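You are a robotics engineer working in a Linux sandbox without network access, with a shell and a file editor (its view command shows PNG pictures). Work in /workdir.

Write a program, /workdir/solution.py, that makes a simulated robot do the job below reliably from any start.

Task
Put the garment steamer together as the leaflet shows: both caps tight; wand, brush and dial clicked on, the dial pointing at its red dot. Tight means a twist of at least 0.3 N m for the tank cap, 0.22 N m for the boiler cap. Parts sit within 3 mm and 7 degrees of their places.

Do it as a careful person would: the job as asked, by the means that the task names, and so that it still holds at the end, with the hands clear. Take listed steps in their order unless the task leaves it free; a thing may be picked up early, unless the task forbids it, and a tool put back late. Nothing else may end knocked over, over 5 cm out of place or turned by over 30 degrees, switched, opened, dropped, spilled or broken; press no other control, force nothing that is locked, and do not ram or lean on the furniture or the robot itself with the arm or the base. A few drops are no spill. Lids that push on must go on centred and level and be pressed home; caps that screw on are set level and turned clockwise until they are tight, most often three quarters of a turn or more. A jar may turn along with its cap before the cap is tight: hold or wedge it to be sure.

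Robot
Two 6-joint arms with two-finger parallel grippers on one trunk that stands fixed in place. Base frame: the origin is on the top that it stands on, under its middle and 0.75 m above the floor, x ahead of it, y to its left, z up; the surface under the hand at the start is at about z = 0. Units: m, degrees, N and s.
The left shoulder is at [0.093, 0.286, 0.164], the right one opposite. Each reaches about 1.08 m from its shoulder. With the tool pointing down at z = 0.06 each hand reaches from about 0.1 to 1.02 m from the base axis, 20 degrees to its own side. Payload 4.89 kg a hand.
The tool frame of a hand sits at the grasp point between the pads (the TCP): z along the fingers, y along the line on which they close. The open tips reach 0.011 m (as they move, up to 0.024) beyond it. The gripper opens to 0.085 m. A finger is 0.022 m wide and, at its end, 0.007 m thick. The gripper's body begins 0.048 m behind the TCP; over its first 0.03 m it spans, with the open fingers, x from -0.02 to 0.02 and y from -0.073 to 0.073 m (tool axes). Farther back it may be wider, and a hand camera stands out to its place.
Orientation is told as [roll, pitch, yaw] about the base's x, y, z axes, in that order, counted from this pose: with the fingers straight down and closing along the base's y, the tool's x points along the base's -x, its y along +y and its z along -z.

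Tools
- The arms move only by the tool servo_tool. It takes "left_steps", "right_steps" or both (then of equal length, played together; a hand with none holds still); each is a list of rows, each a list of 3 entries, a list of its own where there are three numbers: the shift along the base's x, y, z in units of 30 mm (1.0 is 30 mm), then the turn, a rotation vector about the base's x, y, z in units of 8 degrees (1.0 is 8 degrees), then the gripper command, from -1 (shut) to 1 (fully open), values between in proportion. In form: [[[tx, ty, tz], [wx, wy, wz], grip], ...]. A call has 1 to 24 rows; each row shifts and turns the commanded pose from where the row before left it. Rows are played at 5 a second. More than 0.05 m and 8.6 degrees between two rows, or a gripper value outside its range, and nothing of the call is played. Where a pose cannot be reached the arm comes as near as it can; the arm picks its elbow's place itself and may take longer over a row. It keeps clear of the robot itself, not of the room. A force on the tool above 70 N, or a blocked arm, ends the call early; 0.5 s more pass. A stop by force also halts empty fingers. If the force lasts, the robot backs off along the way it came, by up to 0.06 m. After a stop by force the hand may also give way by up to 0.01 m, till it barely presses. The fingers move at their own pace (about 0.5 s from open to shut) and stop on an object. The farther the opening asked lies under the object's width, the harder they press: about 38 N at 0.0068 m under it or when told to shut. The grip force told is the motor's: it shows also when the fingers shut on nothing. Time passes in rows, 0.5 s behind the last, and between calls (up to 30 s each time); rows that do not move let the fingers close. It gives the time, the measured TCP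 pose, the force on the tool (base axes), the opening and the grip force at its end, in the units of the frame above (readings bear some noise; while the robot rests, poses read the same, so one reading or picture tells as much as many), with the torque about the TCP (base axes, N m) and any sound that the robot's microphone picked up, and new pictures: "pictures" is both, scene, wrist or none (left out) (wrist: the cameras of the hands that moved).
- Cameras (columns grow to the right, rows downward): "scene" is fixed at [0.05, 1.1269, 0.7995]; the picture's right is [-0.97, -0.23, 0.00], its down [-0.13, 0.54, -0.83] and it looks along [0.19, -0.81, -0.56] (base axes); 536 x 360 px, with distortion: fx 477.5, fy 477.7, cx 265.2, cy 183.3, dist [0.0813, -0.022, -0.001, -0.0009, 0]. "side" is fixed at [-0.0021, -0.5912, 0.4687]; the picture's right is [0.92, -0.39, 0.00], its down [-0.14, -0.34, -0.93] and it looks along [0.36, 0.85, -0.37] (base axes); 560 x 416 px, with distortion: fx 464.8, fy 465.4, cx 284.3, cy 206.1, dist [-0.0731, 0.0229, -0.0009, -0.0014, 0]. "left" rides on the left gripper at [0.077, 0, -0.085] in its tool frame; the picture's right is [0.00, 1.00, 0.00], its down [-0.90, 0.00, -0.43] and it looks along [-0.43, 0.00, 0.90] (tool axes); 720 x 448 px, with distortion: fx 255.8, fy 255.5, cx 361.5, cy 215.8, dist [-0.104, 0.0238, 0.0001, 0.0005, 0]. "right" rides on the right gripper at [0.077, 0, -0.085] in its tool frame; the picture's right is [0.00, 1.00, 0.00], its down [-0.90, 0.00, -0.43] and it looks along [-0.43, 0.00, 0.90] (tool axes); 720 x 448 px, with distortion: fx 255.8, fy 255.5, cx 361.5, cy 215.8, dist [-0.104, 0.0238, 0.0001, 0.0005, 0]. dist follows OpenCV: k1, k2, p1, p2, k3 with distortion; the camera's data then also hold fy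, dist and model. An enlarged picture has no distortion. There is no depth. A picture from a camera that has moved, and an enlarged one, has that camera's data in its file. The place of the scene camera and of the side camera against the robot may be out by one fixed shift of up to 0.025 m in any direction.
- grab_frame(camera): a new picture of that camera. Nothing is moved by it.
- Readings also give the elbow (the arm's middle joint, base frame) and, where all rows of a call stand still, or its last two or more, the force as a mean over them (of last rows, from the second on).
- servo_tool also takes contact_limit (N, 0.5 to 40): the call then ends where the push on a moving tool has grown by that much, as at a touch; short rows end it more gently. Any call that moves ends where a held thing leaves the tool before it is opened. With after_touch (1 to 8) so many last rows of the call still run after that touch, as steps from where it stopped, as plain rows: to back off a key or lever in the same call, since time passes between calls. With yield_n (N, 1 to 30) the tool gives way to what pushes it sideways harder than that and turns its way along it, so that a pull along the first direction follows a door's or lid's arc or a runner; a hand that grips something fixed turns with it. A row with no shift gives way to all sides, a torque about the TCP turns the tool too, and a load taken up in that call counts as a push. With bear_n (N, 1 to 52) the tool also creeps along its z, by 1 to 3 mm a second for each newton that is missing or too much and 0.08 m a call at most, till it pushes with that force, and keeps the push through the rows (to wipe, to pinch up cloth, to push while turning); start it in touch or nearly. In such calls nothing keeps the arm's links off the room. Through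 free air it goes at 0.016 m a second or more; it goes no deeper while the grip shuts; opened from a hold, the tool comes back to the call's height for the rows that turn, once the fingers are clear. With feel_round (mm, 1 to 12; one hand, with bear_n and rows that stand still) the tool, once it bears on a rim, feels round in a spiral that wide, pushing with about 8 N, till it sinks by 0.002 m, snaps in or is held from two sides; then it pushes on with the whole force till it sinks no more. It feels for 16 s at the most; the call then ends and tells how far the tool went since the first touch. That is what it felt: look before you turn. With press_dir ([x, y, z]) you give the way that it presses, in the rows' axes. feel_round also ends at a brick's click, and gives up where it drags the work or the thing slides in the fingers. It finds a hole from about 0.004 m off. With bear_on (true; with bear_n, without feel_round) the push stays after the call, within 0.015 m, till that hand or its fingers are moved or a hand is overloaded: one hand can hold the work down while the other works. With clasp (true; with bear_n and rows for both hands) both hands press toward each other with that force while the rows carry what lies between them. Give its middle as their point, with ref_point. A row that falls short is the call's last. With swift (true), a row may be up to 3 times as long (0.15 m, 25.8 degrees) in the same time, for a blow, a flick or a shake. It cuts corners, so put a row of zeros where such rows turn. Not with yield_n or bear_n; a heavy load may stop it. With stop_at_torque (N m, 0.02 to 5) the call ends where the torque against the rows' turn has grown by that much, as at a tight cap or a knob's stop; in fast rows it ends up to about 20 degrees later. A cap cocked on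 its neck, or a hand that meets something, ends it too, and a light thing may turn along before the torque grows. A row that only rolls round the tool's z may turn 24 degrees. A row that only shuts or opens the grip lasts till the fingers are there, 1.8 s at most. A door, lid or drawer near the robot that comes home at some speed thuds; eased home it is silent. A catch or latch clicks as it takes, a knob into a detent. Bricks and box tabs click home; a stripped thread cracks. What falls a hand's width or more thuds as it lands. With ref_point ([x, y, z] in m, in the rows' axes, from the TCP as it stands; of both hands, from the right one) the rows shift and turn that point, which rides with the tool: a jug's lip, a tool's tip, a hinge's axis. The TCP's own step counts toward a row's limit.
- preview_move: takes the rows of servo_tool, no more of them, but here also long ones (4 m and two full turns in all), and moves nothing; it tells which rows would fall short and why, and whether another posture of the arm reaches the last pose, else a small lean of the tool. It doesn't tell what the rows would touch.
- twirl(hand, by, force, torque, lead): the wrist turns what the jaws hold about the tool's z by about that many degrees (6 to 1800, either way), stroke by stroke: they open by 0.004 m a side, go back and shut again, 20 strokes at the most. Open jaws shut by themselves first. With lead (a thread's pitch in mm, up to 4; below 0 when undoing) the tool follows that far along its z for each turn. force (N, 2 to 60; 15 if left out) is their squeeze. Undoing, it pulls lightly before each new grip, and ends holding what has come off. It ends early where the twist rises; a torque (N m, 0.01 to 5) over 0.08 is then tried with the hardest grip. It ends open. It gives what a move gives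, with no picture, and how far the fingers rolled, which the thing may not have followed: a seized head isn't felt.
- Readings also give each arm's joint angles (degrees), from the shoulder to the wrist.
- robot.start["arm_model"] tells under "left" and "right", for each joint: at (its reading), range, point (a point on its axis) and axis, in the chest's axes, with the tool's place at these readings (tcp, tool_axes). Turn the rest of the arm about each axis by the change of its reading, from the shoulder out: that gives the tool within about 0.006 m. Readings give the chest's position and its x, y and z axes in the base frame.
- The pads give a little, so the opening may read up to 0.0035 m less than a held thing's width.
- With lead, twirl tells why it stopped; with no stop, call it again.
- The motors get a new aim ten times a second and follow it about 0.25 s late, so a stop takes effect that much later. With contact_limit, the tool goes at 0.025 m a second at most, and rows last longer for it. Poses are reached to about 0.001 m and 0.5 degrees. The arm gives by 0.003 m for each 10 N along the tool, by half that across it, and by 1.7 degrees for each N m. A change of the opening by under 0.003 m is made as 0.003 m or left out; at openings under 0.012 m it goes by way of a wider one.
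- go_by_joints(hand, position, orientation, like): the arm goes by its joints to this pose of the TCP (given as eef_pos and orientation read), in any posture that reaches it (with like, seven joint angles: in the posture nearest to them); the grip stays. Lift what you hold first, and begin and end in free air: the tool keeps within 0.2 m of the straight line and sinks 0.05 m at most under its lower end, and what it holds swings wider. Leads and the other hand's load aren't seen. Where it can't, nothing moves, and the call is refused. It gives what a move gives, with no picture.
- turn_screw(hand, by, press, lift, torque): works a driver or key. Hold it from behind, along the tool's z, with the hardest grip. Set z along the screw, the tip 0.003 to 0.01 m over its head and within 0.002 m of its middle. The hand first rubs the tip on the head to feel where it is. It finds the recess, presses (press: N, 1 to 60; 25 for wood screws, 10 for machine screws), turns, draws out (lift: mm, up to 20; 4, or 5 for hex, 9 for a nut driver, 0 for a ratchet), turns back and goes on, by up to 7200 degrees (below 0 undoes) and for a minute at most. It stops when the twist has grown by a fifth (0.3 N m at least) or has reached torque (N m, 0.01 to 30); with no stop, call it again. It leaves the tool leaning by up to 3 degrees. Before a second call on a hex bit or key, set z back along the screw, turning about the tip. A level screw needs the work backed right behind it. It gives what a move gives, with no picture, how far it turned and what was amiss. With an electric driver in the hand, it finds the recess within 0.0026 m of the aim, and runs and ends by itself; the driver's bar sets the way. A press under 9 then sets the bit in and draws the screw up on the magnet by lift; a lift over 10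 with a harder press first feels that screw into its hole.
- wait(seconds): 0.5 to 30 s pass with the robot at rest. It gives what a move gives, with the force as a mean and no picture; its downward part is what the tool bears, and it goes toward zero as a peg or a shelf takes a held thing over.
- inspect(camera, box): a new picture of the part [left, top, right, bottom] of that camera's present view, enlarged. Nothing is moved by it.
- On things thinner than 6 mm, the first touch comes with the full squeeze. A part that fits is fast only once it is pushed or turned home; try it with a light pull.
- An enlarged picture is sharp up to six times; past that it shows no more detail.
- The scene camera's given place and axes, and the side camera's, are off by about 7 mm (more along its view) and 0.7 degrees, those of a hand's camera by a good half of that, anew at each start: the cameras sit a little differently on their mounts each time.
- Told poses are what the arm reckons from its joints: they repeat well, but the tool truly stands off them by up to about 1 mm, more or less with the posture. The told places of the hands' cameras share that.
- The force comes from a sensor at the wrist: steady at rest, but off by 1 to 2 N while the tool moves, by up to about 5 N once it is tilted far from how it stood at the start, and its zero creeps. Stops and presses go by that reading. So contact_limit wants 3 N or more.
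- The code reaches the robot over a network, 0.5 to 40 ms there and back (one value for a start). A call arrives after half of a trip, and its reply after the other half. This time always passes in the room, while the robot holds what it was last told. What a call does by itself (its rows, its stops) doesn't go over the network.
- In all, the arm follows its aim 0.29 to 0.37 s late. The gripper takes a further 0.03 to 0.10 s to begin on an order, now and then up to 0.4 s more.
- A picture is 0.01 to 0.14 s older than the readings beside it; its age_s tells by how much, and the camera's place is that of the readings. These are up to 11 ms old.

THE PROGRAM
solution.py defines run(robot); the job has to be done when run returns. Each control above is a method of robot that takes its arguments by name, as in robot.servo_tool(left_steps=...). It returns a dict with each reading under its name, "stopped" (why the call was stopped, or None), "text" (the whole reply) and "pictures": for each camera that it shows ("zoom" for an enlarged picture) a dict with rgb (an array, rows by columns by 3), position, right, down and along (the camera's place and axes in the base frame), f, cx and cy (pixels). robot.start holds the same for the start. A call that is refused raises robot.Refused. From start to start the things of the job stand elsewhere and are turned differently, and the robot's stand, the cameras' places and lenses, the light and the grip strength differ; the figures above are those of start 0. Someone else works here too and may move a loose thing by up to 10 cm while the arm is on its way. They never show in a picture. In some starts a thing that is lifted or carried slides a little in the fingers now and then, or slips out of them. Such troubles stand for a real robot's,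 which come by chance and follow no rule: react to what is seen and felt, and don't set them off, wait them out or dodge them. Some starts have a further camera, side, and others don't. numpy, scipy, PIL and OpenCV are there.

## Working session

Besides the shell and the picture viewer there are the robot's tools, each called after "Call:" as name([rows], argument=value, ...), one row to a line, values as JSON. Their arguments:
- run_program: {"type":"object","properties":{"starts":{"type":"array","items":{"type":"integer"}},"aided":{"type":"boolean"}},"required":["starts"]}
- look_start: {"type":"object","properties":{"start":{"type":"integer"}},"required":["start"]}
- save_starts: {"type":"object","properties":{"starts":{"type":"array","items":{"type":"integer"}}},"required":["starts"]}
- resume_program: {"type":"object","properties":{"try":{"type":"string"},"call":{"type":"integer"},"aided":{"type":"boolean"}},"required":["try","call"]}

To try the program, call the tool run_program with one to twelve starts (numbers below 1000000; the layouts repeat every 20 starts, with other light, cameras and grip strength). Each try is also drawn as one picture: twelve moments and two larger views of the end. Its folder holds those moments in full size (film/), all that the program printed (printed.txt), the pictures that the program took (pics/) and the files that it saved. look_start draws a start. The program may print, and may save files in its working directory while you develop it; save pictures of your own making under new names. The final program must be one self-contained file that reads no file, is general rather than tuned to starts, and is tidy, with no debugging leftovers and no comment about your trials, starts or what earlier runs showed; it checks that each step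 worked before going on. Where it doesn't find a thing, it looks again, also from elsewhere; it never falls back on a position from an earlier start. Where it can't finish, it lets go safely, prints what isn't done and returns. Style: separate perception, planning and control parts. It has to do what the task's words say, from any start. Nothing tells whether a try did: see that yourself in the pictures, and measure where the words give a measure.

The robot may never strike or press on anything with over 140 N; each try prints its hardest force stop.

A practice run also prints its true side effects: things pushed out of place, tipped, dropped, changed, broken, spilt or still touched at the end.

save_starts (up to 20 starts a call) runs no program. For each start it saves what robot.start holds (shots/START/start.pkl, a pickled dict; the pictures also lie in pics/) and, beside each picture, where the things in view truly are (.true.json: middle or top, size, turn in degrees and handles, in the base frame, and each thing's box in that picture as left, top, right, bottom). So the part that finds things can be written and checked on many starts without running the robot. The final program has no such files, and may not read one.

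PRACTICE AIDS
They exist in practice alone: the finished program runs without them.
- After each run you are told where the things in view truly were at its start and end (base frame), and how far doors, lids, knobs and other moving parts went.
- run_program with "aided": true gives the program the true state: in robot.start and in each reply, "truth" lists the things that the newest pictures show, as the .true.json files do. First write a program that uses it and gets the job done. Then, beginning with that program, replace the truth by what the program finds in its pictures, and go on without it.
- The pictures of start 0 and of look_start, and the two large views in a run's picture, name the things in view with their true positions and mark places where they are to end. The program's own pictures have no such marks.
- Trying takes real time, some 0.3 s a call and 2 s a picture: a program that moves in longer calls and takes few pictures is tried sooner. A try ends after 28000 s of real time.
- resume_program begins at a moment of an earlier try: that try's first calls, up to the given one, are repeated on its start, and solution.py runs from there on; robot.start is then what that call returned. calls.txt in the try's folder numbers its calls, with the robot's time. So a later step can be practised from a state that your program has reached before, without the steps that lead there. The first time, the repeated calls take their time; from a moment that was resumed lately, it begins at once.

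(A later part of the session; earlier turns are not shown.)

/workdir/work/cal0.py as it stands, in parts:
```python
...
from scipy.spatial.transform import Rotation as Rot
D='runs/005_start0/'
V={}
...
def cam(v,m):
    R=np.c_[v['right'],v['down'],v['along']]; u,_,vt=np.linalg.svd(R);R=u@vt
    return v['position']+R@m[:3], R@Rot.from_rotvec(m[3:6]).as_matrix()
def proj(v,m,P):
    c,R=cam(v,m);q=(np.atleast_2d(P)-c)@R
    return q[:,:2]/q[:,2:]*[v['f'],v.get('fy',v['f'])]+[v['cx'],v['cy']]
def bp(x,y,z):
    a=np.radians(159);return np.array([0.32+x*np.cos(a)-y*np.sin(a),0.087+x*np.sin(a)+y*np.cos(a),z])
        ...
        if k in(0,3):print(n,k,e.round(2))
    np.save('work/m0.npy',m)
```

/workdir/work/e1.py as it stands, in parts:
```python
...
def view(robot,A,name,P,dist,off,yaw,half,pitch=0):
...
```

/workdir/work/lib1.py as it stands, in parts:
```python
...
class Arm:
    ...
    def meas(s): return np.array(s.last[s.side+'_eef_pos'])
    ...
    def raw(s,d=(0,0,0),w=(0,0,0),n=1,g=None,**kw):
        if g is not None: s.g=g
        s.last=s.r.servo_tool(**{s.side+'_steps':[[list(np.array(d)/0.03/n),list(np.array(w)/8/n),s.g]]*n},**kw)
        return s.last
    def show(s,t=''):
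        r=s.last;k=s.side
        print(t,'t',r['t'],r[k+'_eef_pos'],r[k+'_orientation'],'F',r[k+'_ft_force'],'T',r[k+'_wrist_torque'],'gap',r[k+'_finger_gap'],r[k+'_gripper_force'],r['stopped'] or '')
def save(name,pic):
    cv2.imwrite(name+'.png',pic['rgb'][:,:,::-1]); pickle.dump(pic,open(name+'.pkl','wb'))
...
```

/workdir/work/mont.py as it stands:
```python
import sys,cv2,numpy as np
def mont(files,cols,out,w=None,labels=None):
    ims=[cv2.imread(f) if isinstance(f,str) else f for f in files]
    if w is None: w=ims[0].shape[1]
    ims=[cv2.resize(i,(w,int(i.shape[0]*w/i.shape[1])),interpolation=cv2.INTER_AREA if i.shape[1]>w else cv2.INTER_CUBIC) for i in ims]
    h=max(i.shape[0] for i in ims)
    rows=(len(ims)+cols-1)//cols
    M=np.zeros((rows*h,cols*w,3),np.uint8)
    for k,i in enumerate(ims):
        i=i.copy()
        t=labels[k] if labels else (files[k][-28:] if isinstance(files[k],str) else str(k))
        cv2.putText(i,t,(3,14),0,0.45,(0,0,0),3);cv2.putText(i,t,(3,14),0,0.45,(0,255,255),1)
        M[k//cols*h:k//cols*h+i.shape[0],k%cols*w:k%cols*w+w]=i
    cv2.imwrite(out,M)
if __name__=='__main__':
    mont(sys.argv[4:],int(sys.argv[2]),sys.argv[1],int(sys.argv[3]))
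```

```bash
cd /workdir; cat > work/rect.py <<'E'
import sys;sys.path.insert(0,'work')
from cal0 import *
import mont
m=np.load('work/m0.npy')
def rect(v,x0,x1,y0,y1,z,s=8):
    X,Y=np.meshgrid(np.arange(x0,x1,1/s),np.arange(y1,y0,-1/s))
    P=bp(X.ravel()/1e3,Y.ravel()/1e3,np.full(X.size,z/1e3)).T
    uv=proj(v,m,P).astype(np.float32).reshape(*X.shape,2)
    im=cv2.remap(v['rgb'][:,:,::-1].copy(),uv[...,0],uv[...,1],cv2.INTER_LINEAR)
    for x in range(x0,x1,10):
        cv2.line(im,((x-x0)*s,0),((x-x0)*s,im.shape[0]),(0,255,255),1);cv2.putText(im,str(x),((x-x0)*s+2,30),0,0.45,(0,0,255),1)
    for y in range(y1,y0,-10):
        cv2.line(im,(0,(y1-y)*s),(im.shape[1],(y1-y)*s),(0,255,255),1);cv2.putText(im,str(y),(2,(y1-y)*s-2),0,0.45,(0,0,255),1)
    return im
mont.mont([rect(V['sock0'],50,110,-10,50,68,10),rect(V['neck0'],-10,50,-10,50,72,10),rect(V['frame0'],-110,-10,-50,50,62,6)],3,'work/m.png',600)
E
python3 work/rect.py
```

```text
(no output)
```

View /workdir/work/m.png

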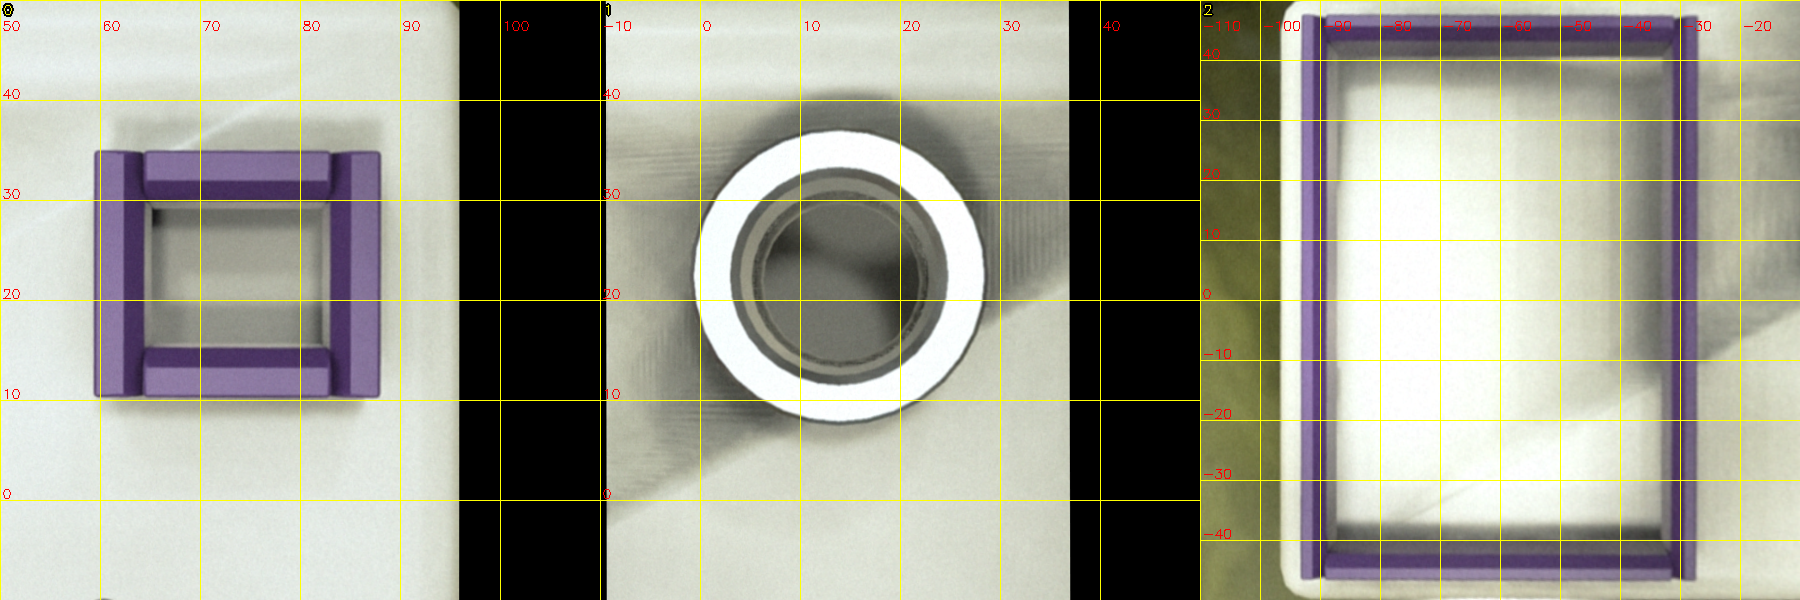

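```bash
cd /workdir; cat > work/geo.py <<'E'
import math
import cv2
import numpy as np
from scipy.spatial.transform import Rotation
MM=1e-3
UP=np.array([0.,0.,1.])
def pose(position=(0,0,0),yaw=0.0):
    T=np.eye(4);T[:3,:3]=Rotation.from_euler('z',yaw,degrees=True).as_matrix();T[:3,3]=position;return T
def twist(v):
    T=np.eye(4);T[:3,:3]=Rotation.from_rotvec(v[3:]).as_matrix();T[:3,3]=v[:3];return T
inv=np.linalg.inv
def apply(T,P): return P@T[:3,:3].T+T[:3,3]
class Solid:
    def __init__(self,half,z,at=(0,0),bore=None,bevel=0.0,lead=0.0,drawn=True):
        self.half=np.atleast_1d(half)*MM;self.round=len(self.half)==1
        self.low,self.high=z[0]*MM,z[1]*MM;self.at=np.array(at)*MM
        self.bore=None if bore is None else np.atleast_1d(bore)*MM
        self.bevel,self.lead,self.drawn=bevel*MM,lead*MM,drawn
    def _beyond(self,xy,half):
        if self.round: return np.hypot(xy[...,0],xy[...,1])-half[0]
        return np.maximum(np.abs(xy[...,0])-half[0],np.abs(xy[...,1])-half[1])
    def distance(self,P):
        xy,z=P[...,:2]-self.at,P[...,2]
        d=np.maximum(self._beyond(xy,self.half)+np.clip(z-self.high+self.bevel,0,self.bevel),np.maximum(self.low-z,z-self.high))
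        if self.bore is not None:
            d=np.maximum(d,np.clip(z-self.high+self.lead,0,self.lead)-self._beyond(xy,self.bore))
        return d
    def _loop(self,half,z,n):
        if self.round:
            a=np.linspace(0,2*np.pi,n,endpoint=False)
            return np.c_[self.at+half[0]*np.c_[np.cos(a),np.sin(a)],np.full(n,z)],np.c_[-np.sin(a),np.cos(a),np.zeros(n)]
        s=np.linspace(-0.8,0.8,n//4);o=np.ones_like(s)
        xy=np.r_[np.c_[s,o],np.c_[s,-o],np.c_[o,s],np.c_[-o,s]]*half
        return np.c_[self.at+xy,np.full(len(xy),z)],np.repeat(np.eye(3)[:2],2*len(s),axis=0)
    def edges(self,eye,n=48):
        loops=[(self.half,self.high-self.bevel)]
        if self.high>self.low: loops.append((self.half,self.low))
        if self.bevel: loops.append((self.half-self.bevel,self.high))
        if self.bore is not None:
            loops+=[(self.bore,self.high-self.lead),(self.bore,self.low)]
            if self.lead: loops.append((self.bore+self.lead,self.high))
        out=[self._loop(h,z,n) for h,z in loops]
        if self.high>self.low:
            if self.round:
                d=eye[:2]-self.at;a=math.atan2(d[1],d[0]);b=math.acos(min(1,self.half[0]/max(np.hypot(*d),1e-6)))
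                feet=self.half[0]*np.array([[math.cos(a+s*b),math.sin(a+s*b)] for s in(-1,1)])
            else: feet=self.half*np.array([[1,1],[1,-1],[-1,1],[-1,-1]])
            z=self.low+(self.high-self.low)*np.linspace(0.1,0.9,8)
            out+=[(np.c_[np.tile(self.at+f,(8,1)),z],np.tile(UP,(8,1))) for f in feet]
        return np.concatenate([p for p,_ in out]),np.concatenate([t for _,t in out])
class View:
    def __init__(self,pic):
        self.rgb=pic['rgb'];self.f=np.array([pic['f'],pic.get('fy',pic['f'])]);self.c=np.array([pic['cx'],pic['cy']])
        self.dist=pic.get('dist')
        u,_,vt=np.linalg.svd(np.c_[pic['right'],pic['down'],pic['along']])
        self.told=np.eye(4);self.told[:3,:3]=u@vt;self.told[:3,3]=pic['position']
        self.tones=cv2.GaussianBlur(np.sqrt(self.rgb.astype(np.float32)+8)*16,(0,0),0.8)
    def pixels(self,Q):
        xy=Q[...,:2]/np.maximum(Q[...,2:],1e-3)
        if self.dist is not None:
            k1,k2,p1,p2,_=self.dist;x,y=xy[...,0],xy[...,1];r2=np.minimum(x*x+y*y,4);k=1+k1*r2+k2*r2*r2
            xy=np.stack([x*k+2*p1*x*y+p2*(r2+2*x*x),y*k+p1*(r2+2*y*y)+2*p2*x*y],-1)
        return xy*self.f+self.c
    def inside(self,uv,m=2):
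        h,w=self.rgb.shape[:2];return (uv[...,0]>m)&(uv[...,0]<w-1-m)&(uv[...,1]>m)&(uv[...,1]<h-1-m)
    def sample(self,uv,image=None):
        uv=uv.astype(np.float32)
        return cv2.remap(self.tones if image is None else image,uv[...,0],uv[...,1],cv2.INTER_LINEAR,borderMode=cv2.BORDER_REPLICATE)
STEPS=np.r_[np.geomspace(0.6,12,10),np.arange(14,130,2.5)]*MM
def unhidden(P,eye,bodies):
    ray=eye-P;L=np.linalg.norm(ray,axis=1,keepdims=True)
    Q=P[:,None]+(ray/L)[:,None]*np.minimum(STEPS,L)[...,None]
    ok=np.ones(len(P),bool)
    for solids,T in bodies:
        q=apply(inv(T),Q)
        for s in solids: ok&=s.distance(q).min(1)>-0.03*MM
    return ok
def peaks(view,uv,normal,reach):
    """Places and strengths of colour steps along each normal"""
    d=np.arange(-reach,reach+0.1,1.0);tangent=normal[:,::-1]*[1,-1]
    line=uv[:,None]+normal[:,None]*d[:,None]
    prof=sum(view.sample(line+tangent[:,None]*s) for s in(-1.5,0,1.5))/3
    g=np.linalg.norm(prof[:,2:]-prof[:,:-2],axis=2)/2
    a,b,c=g[:,:-2],g[:,1:-1],g[:,2:]
    top=(b>a)&(b>=c)
    where=d[2:-2]+np.where(top,0.5*(a-c)/np.minimum(a-2*b+c,-1e-6),0)
    return where,top*b**2/(b**2+5.0**2)
E
cat > work/dims.py <<'E'
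import sys,pickle,glob;sys.path.insert(0,'work')
from geo import *
import mont
def load(D): return {f.split('/')[-1][:-4]:View(pickle.load(open(f,'rb'))) for f in sorted(glob.glob(D+'/*.pkl'))}
def fit(make,x0,views,sigmas=(1.0,0.6,0.4,0.25,0.2,0.15,0.15),fixed=(),others=(),shift=0.3,out=None):
    # make(p)->(solids,T,mount); per view free shift with prior
    keys=[k for k in x0 if k not in fixed];p=dict(x0);nv=len(views);sh=np.zeros((nv,3))
    def pts(p,i,eye=None):
        S,T,M=make(p);C=views[i].told@twist(M);C[:3,3]+=sh[i]*MM;e=apply(inv(T),C[:3,3])
        E=[s.edges(e) for s in S if s.drawn];P=apply(T,np.concatenate([a for a,_ in E]));t=np.concatenate([b for _,b in E])@T[:3,:3].T
        return P,t,C,S,T
    for sg in sigmas:
        rows=[];ims=[]
        for i,v in enumerate(views):
            P,t,C,S,T=pts(p,i);Q=apply(inv(C),P);uv=v.pixels(Q);tt=v.pixels(apply(inv(C),P+t*1e-4))-uv
            sc=v.f[0]/Q[:,2]*MM;L=np.linalg.norm(tt,axis=1)
            ok=v.inside(uv)&unhidden(P,C[:3,3],[(S,T)]+list(others))&(L>0.03*sc)
            n=(tt/L[:,None])[:,::-1]*[1,-1]
            J=np.zeros((len(P),len(keys)+3*nv))
            for j,k in enumerate(keys):
                q=dict(p);q[k]+=0.01;P2,_,C2,_,_=pts(q,i);J[:,j]=((v.pixels(apply(inv(C2),P2))-uv)*n).sum(1)/0.01/sc
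            for j in range(3): J[:,len(keys)+3*i+j]=((v.pixels(apply(inv(C),P-np.eye(3)[j]*1e-5))-uv)*n).sum(1)/0.01/sc
            w,s=peaks(v,uv[ok],n[ok],int(3*sg*sc.mean())+4)
            rows.append((J[ok],w/sc[ok,None],s,uv[ok],np.maximum(sg,0.6/sc[ok])))
        dx=np.zeros(len(keys)+3*nv);pr=np.r_[np.full(len(keys),1/3.0**2),np.full(3*nv,1/shift**2)]*5
        for it in range(6):
            H=np.diag(pr);b=-pr*np.r_[np.zeros(len(keys)),sh.ravel()];fr=[]
            for J,w,s,uv,sgv in rows:
                r=s*np.exp(-0.5*((w-(J@dx)[:,None])/sgv[:,None])**2);tot=r.sum(1)
                tg=(r*w).sum(1)/(tot+1e-9);wt=tot/(tot+0.3)/sgv**2*0.3
                H+=J.T@(J*wt[:,None]);b+=J.T@(wt*tg);fr.append(tot>0.25)
            dx=np.linalg.solve(H,b)
        for j,k in enumerate(keys):p[k]+=dx[j]
        sh+=dx[len(keys):].reshape(-1,3)
    print({k:round(float(v),2) for k,v in p.items()},'support',[round(float(f.mean()),2) for f in fr],'shift',sh.std().round(2))
    if out:
        ims=[]
        for v,(J,w,s,uv,_),f in zip(views,rows,fr):
            im=cv2.resize(v.rgb[:,:,::-1],None,fx=1.5,fy=1.5)
            for u,g in zip(uv,f): cv2.circle(im,tuple(np.round(((u+.5)*1.5-.5)*16).astype(int)),18,(0,255,0) if g else (0,0,255),-1,cv2.LINE_AA,4)
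            ims.append(im)
        return p,ims
    return p
def base(p):
    z=p['z']
    S=[Solid((100,55),(0,z),drawn=False),
       Solid((p['fa'],p['fb']),(z,p['fz']),(p['fx'],p['fy']),bore=(p['fia'],p['fib']),lead=p['fl']),
       Solid((p['sa'],p['sb']),(z,p['sz']),(p['sx'],p['sy']),bore=(p['sia'],p['sib']),lead=p['sl']),
       Solid(p['nr'],(z,p['nz']),(p['nx'],p['ny']),bore=p['ni'],lead=p['nl'],bevel=p['nb']),
       Solid(p['pr'],(z,p['pz']),(p['px'],p['py']),bevel=p['pb'])]
    for k,a in enumerate((180,135,90,45)):
        S.append(Solid(p['d%d'%k],(z+p['dz'],z+p['dz']),(p['px']+p['dr']*math.cos(math.radians(a)),p['py']+p['dr']*math.sin(math.radians(a)))))
    return S,pose((p['X']*MM,p['Y']*MM,0),p['yaw']),np.r_[np.array([p['m0'],p['m1'],p['m2']])*MM,np.radians([p['m3'],p['m4'],p['m5']])]
if __name__=='__main__':
    V=load('runs/005_start0');m=np.load('work/m0.npy')
    x=dict(X=320.1,Y=86.4,yaw=159,z=50,fa=33,fb=47,fz=62,fx=-60,fy=0,fia=29,fib=43,fl=2,sa=14.3,sb=12.3,sz=68,sx=74,sy=22,sia=9.3,sib=7.3,sl=2,nr=14.6,nz=72,nx=14,ny=22,ni=9.8,nl=1,nb=0.4,pr=2.5,pz=60,px=45,py=-30,pb=0.8,d0=2.5,d1=1,d2=1.3,d3=1.7,dr=20.5,dz=0.15)
    for i in range(6):x['m%d'%i]=m[i]*1000 if i<3 else math.degrees(m[i])
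    names=[n for n in V if n[:-1] in('base','sock','neck','pin','frame')]
    p,ims=fit(base,x,[V[n] for n in names],fixed=('fx','fy','ny'),out=1)
    pickle.dump(p,open('work/basefit.pk','wb'))
    mont.mont([i for i,n in zip(ims,names) if n in('base0','base3','sock1','neck2','pin1','frame1')],2,'work/m.png',1000)
E
time python3 work/dims.py
```

```text
{'X': 320.01, 'Y': 86.31, 'yaw': 158.96, 'z': 50.34, 'fa': 32.74, 'fb': 46.66, 'fz': 64.14, 'fx': -60.0, 'fy': 0.0, 'fia': 28.86, 'fib': 42.85, 'fl': 1.93, 'sa': 14.29, 'sb': 12.28, 'sz': 68.08, 'sx': 73.99, 'sy': 22.02, 'sia': 9.39, 'sib': 7.4, 'sl': 1.95, 'nr': 14.91, 'nz': 72.3, 'nx': 14.04, 'ny': 22.0, 'ni': 10.84, 'nl': -0.02, 'nb': 0.43, 'pr': 2.98, 'pz': 60.19, 'px': 45.01, 'py': -29.97, 'pb': 1.03, 'd0': 2.67, 'd1': 0.95, 'd2': 1.41, 'd3': 1.91, 'dr': 20.5, 'dz': 0.04, 'm0': -1.2, 'm1': 0.9, 'm2': -2.2, 'm3': 0.4, 'm4': 0.07, 'm5': 0.0} support [0.92, 0.9, 0.87, 0.87, 0.8, 0.88, 0.83, 0.85, 0.95, 0.94, 0.96, 0.86, 0.91, 0.98, 0.98, 0.93, 0.92, 0.99, 0.9, 0.94] shift 0.15
real	0m10.857s
user	0m11.891s
sys	0m0.171s
```

View /workdir/work/m.png

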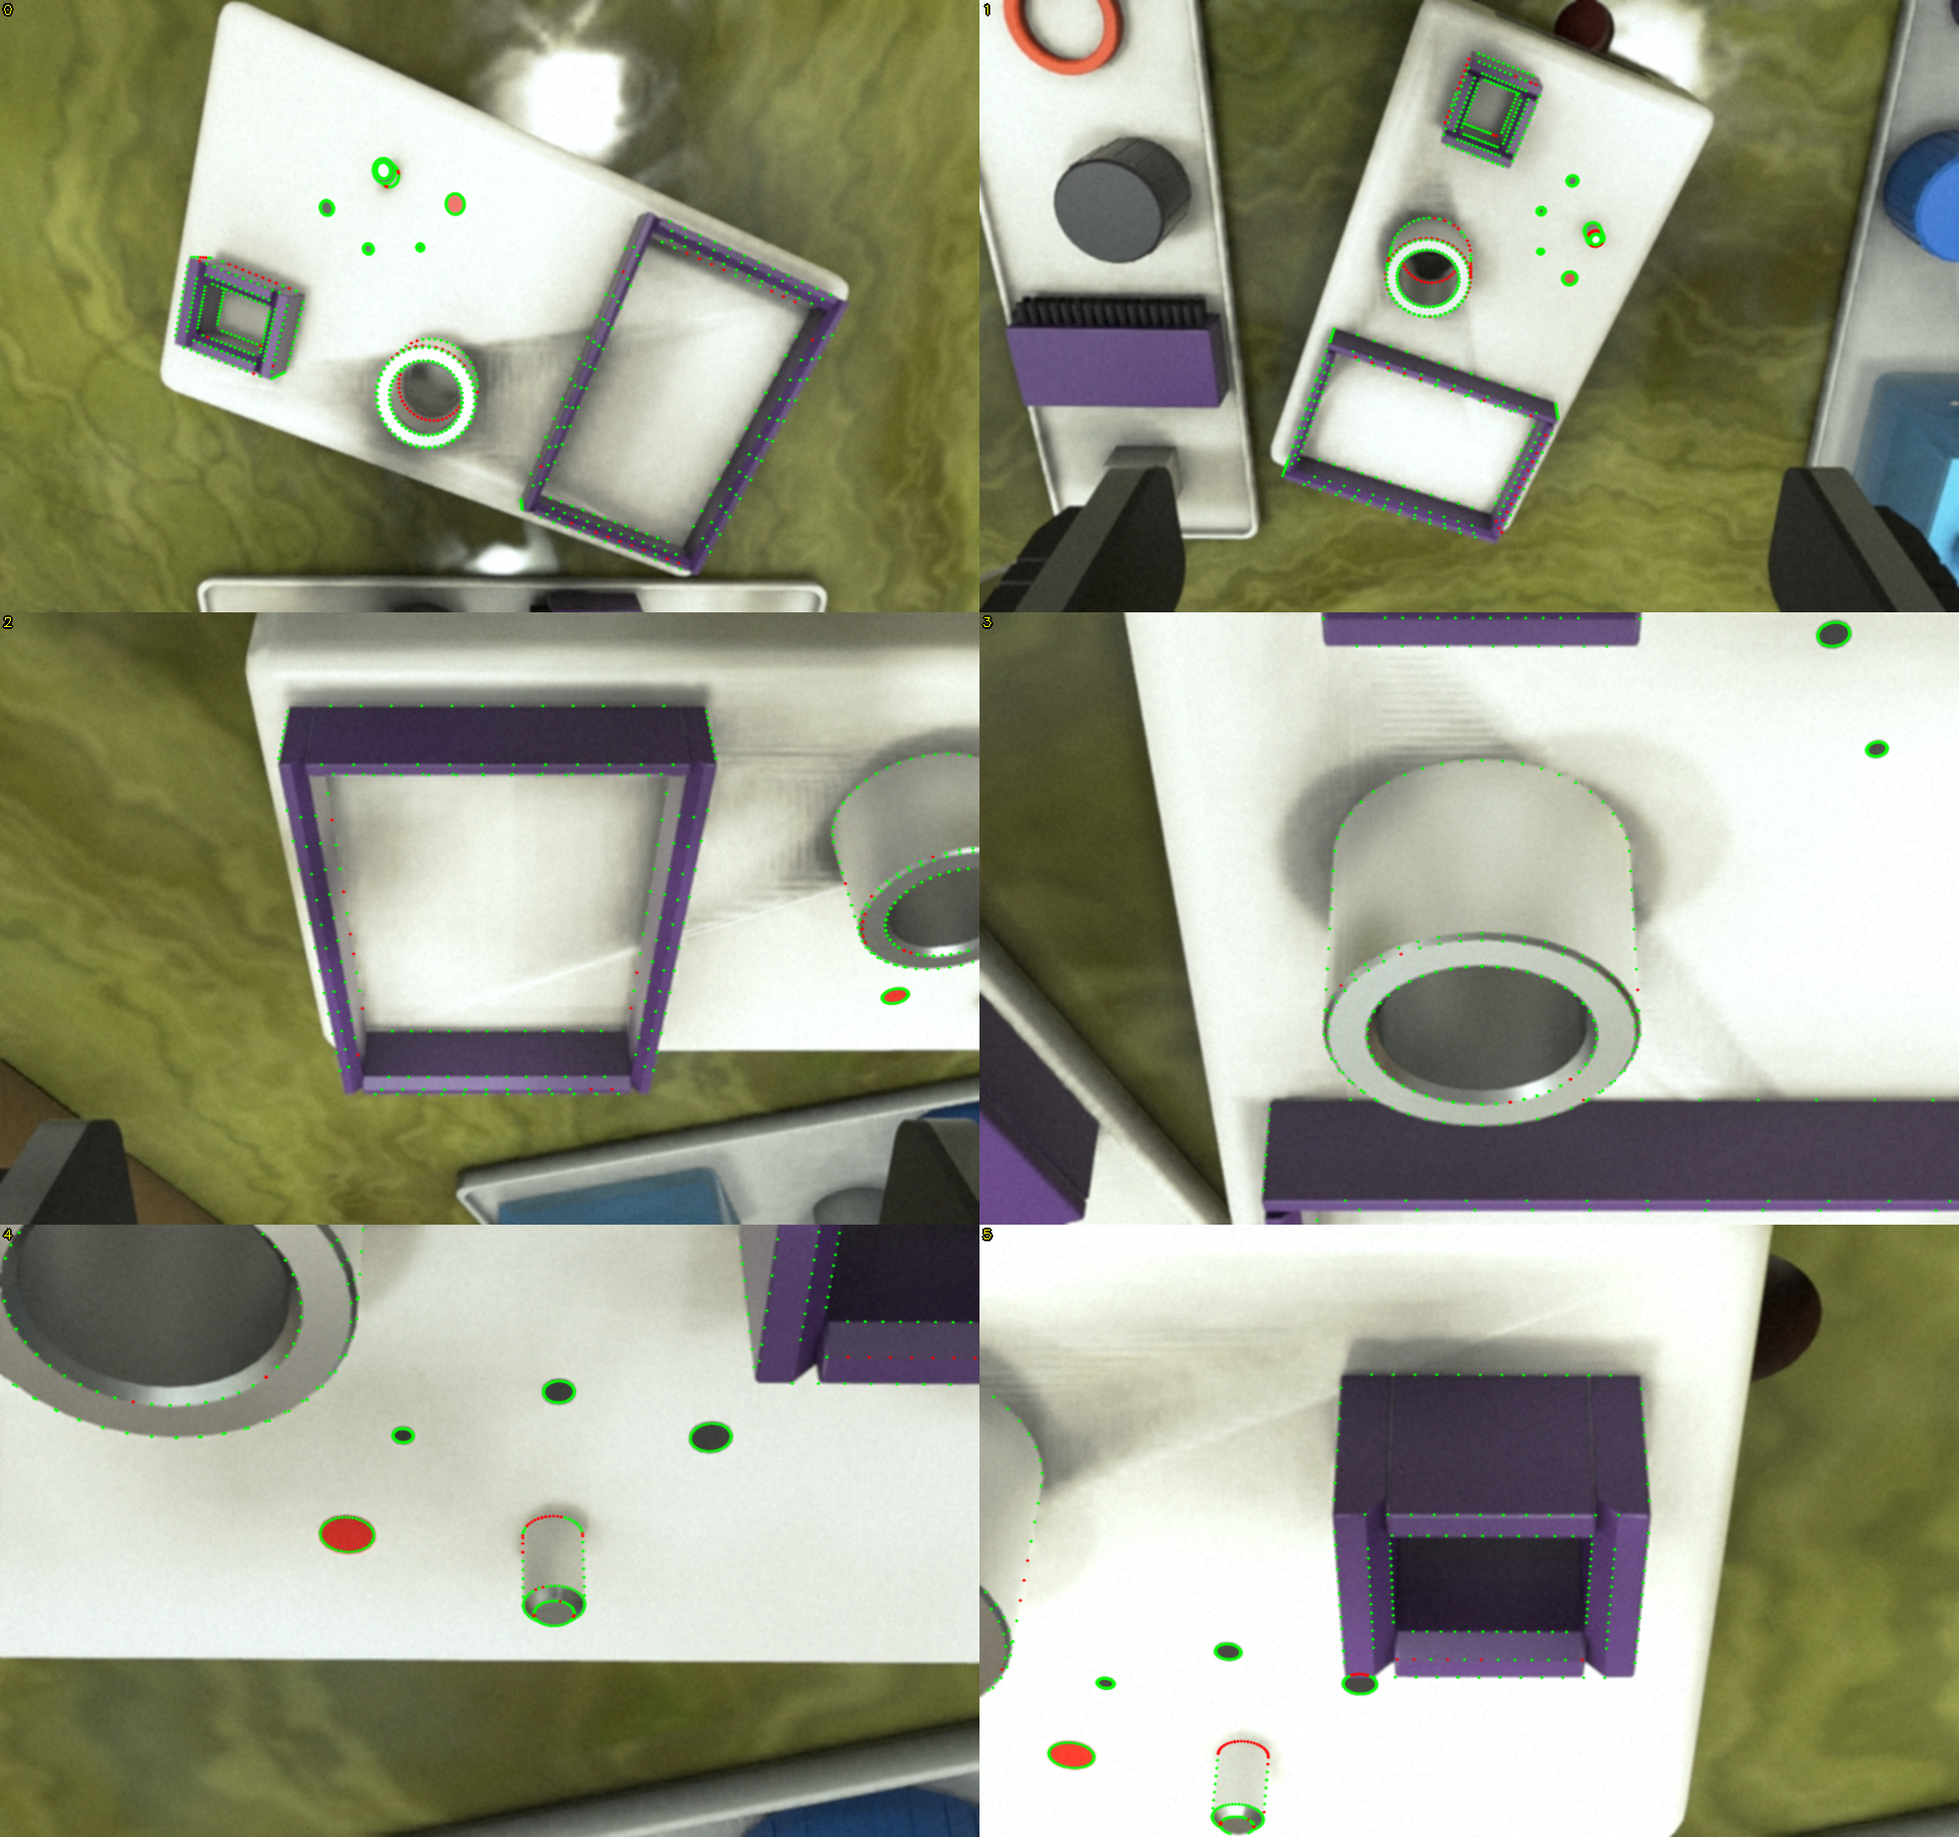

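```bash
cd /workdir; cat > work/dims2.py <<'E'
import sys;sys.path.insert(0,'work')
from dims import *
b=pickle.load(open('work/basefit.pk','rb'));M=base(b)[2]
V=load('runs/005_start0');V3=load('runs/003_start0')
def T(p): return pose((p['X']*MM,p['Y']*MM,0.004),p.get('yaw',0))
def plunger(p): return [Solid(p['r'],(0,p['z1'])),Solid(p['fr'],(p['z1'],p['z2'])),Solid(p['kr'],(p['z2'],p['z3']),bevel=p['b']),Solid(p['cr'],(0,p['cz']),bore=p['ci'])],T(p),M
def cap(p): return [Solid(p['r'],(0,p['z']),bevel=p['b'])],T(p),M
def ring(p): return [Solid(p['r'],(0,p['z']),bore=p['ri'])],T(p),M
def tank(p): return [Solid((27.5,41.5),(0,p['z0']),drawn=False),Solid((p['a'],p['b']),(p['z0'],p['z1'])),Solid(p['r'],(p['z1'],p['z2']),bore=p['ri'],lead=p['l'],bevel=p['bv'])],T(p),M
def brush(p): return [Solid((p['a'],p['b']),(0,p['z'])),Solid((39,4.5),(2,14),(0,-24),drawn=False)],T(p),M
def wand(p): return [Solid((p['a'],p['b']),(p['z0'],p['z']),bevel=p['bv']),Solid((30,15),(90,p['z0']),drawn=False),Solid(p['r'],(20,90)),Solid((p['ha'],p['hb']),(0,p['hz']))],T(p),M
ims=[]
def go(n,f,x,vs,**k):
    print(n,end=' ');p,i=fit(f,x,vs,out=1,sigmas=(1.5,1,0.7,0.5,0.3,0.2,0.2),**k);ims.extend(i[:3] if len(i)>2 else i)
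v=lambda n:[V[n+str(i)] for i in range(3)]
v3=lambda n:[V3[n+str(i)] for i in range(2)]
go('trap',plunger,dict(X=245,Y=328,r=9,z1=40,fr=13.5,z2=43,kr=7,z3=55,b=1,cr=13,cz=20,ci=10),v('trap'))
go('filt',plunger,dict(X=330,Y=326,r=12,z1=55,fr=16.5,z2=58,kr=7,z3=70,b=1,cr=16,cz=20,ci=13),v('filt'))
go('tank',tank,dict(X=415,Y=300,yaw=-90,z0=68,z1=70,z2=82,a=28,b=42,r=17,ri=12.7,l=1,bv=0.4),v('tank'))
go('tcap',cap,dict(X=285,Y=280,r=22.5,z=31,b=1.5),v('tcap'))
go('dial',cap,dict(X=211,Y=282,r=14.5,z=16,b=1.2),v('dial'))
mont.mont(ims,3,'work/m.png',660);ims.clear()
go('bcap',cap,dict(X=287,Y=-51,r=20.5,z=35,b=1.5),v3('bcap'))
go('ring',ring,dict(X=219,Y=-68,r=21,z=8,ri=16),v3('ring'))
go('brush',brush,dict(X=363.5,Y=-69,yaw=-91,a=43.5,b=19.5,z=18),v3('brush'))
go('wand',wand,dict(X=427,Y=-70,yaw=-91,a=40,b=16,z0=112,z=135,bv=1,r=12,ha=14,hb=12,hz=17),v3('wand'))
mont.mont(ims,3,'work/m2.png',660)
E
python3 work/dims2.py
```

```text
trap {'X': 244.98, 'Y': 327.58, 'r': 8.61, 'z1': 40.06, 'fr': 13.5, 'z2': 43.06, 'kr': 6.98, 'z3': 54.09, 'b': -0.01, 'cr': 12.37, 'cz': 18.25, 'ci': 8.79} support [0.85, 0.78, 0.89] shift 0.13
filt {'X': 329.9, 'Y': 325.85, 'r': 12.0, 'z1': 54.97, 'fr': 16.46, 'z2': 57.97, 'kr': 6.97, 'z3': 68.99, 'b': -0.03, 'cr': 15.96, 'cz': 19.38, 'ci': 12.85} support [0.77, 0.89, 0.9] shift 0.09
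tank {'X': 414.93, 'Y': 299.45, 'yaw': -90.06, 'z0': 67.18, 'z1': 69.73, 'z2': 81.42, 'a': 27.95, 'b': 41.92, 'r': 17.86, 'ri': 13.17, 'l': 0.15, 'bv': -0.06} support [0.83, 0.84, 0.74] shift 0.11
tcap {'X': 284.99, 'Y': 279.8, 'r': 23.04, 'z': 29.39, 'b': -0.0} support [0.97, 0.73, 0.84] shift 0.05
dial {'X': 210.84, 'Y': 281.71, 'r': 15.01, 'z': 14.37, 'b': -0.01} support [0.89, 0.76, 0.82] shift 0.11
bcap {'X': 286.08, 'Y': -51.29, 'r': 20.9, 'z': 34.73, 'b': 1.4} support [1.0, 0.91] shift 0.2
ring {'X': 219.32, 'Y': -67.58, 'r': 20.98, 'z': 6.75, 'ri': 15.8} support [0.99, 0.99] shift 0.16
brush {'X': 362.86, 'Y': -69.61, 'yaw': -90.73, 'a': 43.47, 'b': 19.34, 'z': 17.64} support [0.96, 0.97] shift 0.04
wand {'X': 427.03, 'Y': -70.13, 'yaw': -90.81, 'a': 40.06, 'b': 15.83, 'z0': 117.01, 'z': 133.7, 'bv': -0.02, 'r': 13.7, 'ha': 13.69, 'hb': 12.51, 'hz': 17.36} support [0.94, 0.66] shift 0.12
```

View /workdir/work/m2.png

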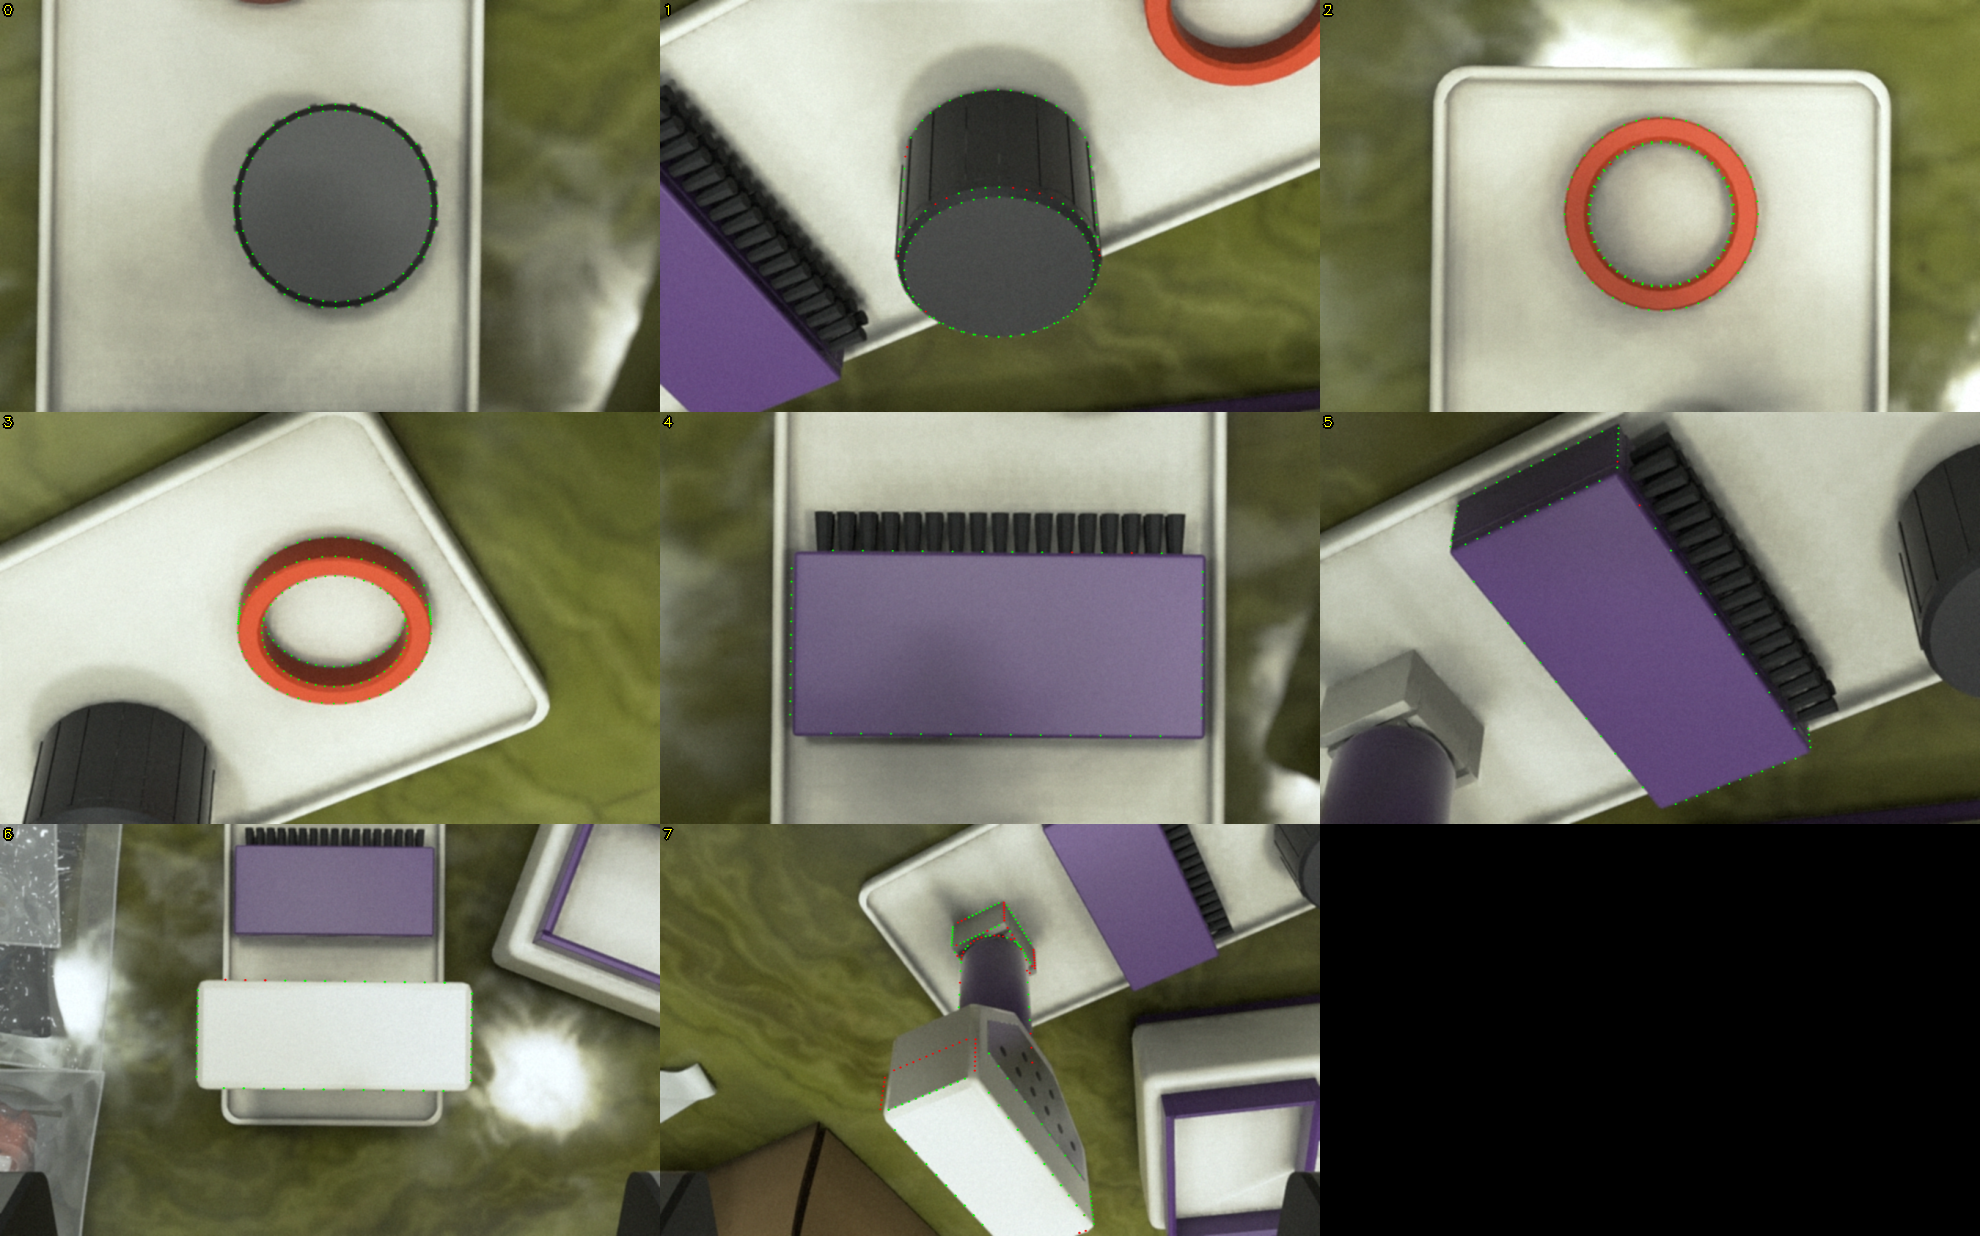

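```bash
cd /workdir; cat >> work/lib1.py <<'E'
def G(gap): return gap/0.085*2-1
def tip(gap): return 0.011+math.sqrt(0.0575**2-(gap/2-0.0055)**2)-0.044
BYAW=158.96
def bp(x,y,z):
    a=math.radians(BYAW);return np.array([320.0+x*math.cos(a)-y*math.sin(a),86.3+x*math.sin(a)+y*math.cos(a),z])/1000
def snap(robot,A,name,box=(240,215,480,365)):
    z=robot.inspect(camera='right',box=list(box))['pictures']['zoom']; z['tcp']=A.last['right_eef_pos'];z['rpy']=A.last['right_orientation'];z['gap']=A.last['right_finger_gap'];save(name,z)
def extra(r):
    return ' | '.join(l for l in r['text'].split('\n') if not l.startswith(('left_','right_','chest','t:','right joints')))
def truth(r,*names):
    for t in r.get('truth',[]):
        if any(n in t['name'] for n in names): print('   ',t)
def park(L):
    b=np.array([0.06,0.42])
    def at(phi,r,z):
        c,s=math.cos(math.radians(phi)),math.sin(math.radians(phi))
        return [b[0]+r*c+0.133*s,b[1]+r*s-0.133*c,z]
    L.go(at(15,0.33,0.36),[0,0,15])
    for phi in range(45,166,30): L.go(at(phi,0.33,0.36),[0,0,phi])
    L.go(at(165,0.42,0.36),[0,0,165])
def pick(robot,A,name,xy,ztip,yaw,w,sq,pre=0.016,hz=0.2):
    A.go([A.p[0],A.p[1],max(hz,A.p[2])]);A.go([*xy,hz],[0,0,yaw],G(min(0.085,w+pre)))
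    A.go([*xy,ztip+tip(w)+0.02]);A.go([*xy,ztip+tip(w)],step=0.005,still=1);A.show(name+' down')
    A.raw(g=G(max(0,w-sq)));A.raw(n=2);A.show(name+' grip');snap(robot,A,name+'_grip')
    A.go([*xy,ztip+tip(w)+0.03],step=0.006);A.go([*xy,hz],still=2);A.show(name+' up');snap(robot,A,name+'_up')
E
cat > work/e2.py <<'E'
def run(robot):
    A=Arm(robot,'right'); L=Arm(robot,'left')
    A.go([0.33,0.0,0.3],[0,0,0]); park(L)
    pick(robot,A,'trap',(0.245,0.3276),0.0485,60,0.014,0.007)
    N=bp(14,22,72)
    A.go([N[0],N[1],0.2],[0,0,BYAW-180]);A.go([N[0],N[1],0.072+0.0445+tip(0.014)+0.006],still=2);A.show('hover');snap(robot,A,'trap_hover')
    r=A.raw((0,0,-0.05),n=10,contact_limit=5);A.show('in');print(extra(r));A.p=A.meas()
    A.raw(g=G(0.03));A.go([N[0],N[1],0.2],pictures='wrist');truth(A.last,'trap','base')
    pick(robot,A,'ring',(0.2193,-0.0677),0.0055,0,0.042,0.002)
    A.go([N[0],N[1],0.2],[0,0,BYAW-180]);A.go([N[0],N[1],0.092+0.0015+tip(0.042)],still=2);A.show('hover');snap(robot,A,'ring_hover')
    r=A.raw((0,0,-0.045),n=10,contact_limit=4);A.show('in');print(extra(r));A.p=A.meas();snap(robot,A,'ring_in')
    A.raw(g=G(0.052));A.go([N[0],N[1],0.2],pictures='wrist');truth(A.last,'ring','base')
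    pick(robot,A,'bcap',(0.2865,-0.051),0.019,90,0.042,0.01)
    A.go([N[0],N[1],0.2],[0,0,200]);A.go([N[0],N[1],0.092+0.015+tip(0.042)],still=2);A.show('hover');snap(robot,A,'bcap_hover')
    r=A.raw((0,0,-0.04),n=10,contact_limit=5,pictures='wrist');A.show('in');print(extra(r));truth(r,'boiler','base');A.p=A.meas()
    for i in range(14):
        r=A.raw(w=(0,0,-22),n=3,bear_n=6,stop_at_torque=0.25);A.show('turn');print(extra(r))
        if r['stopped']:break
    r=A.raw(n=2,pictures='both');A.show();truth(r,'boiler','base')
E
cat work/lib1.py work/e2.py > solution.py
```

```text
(no output)
```

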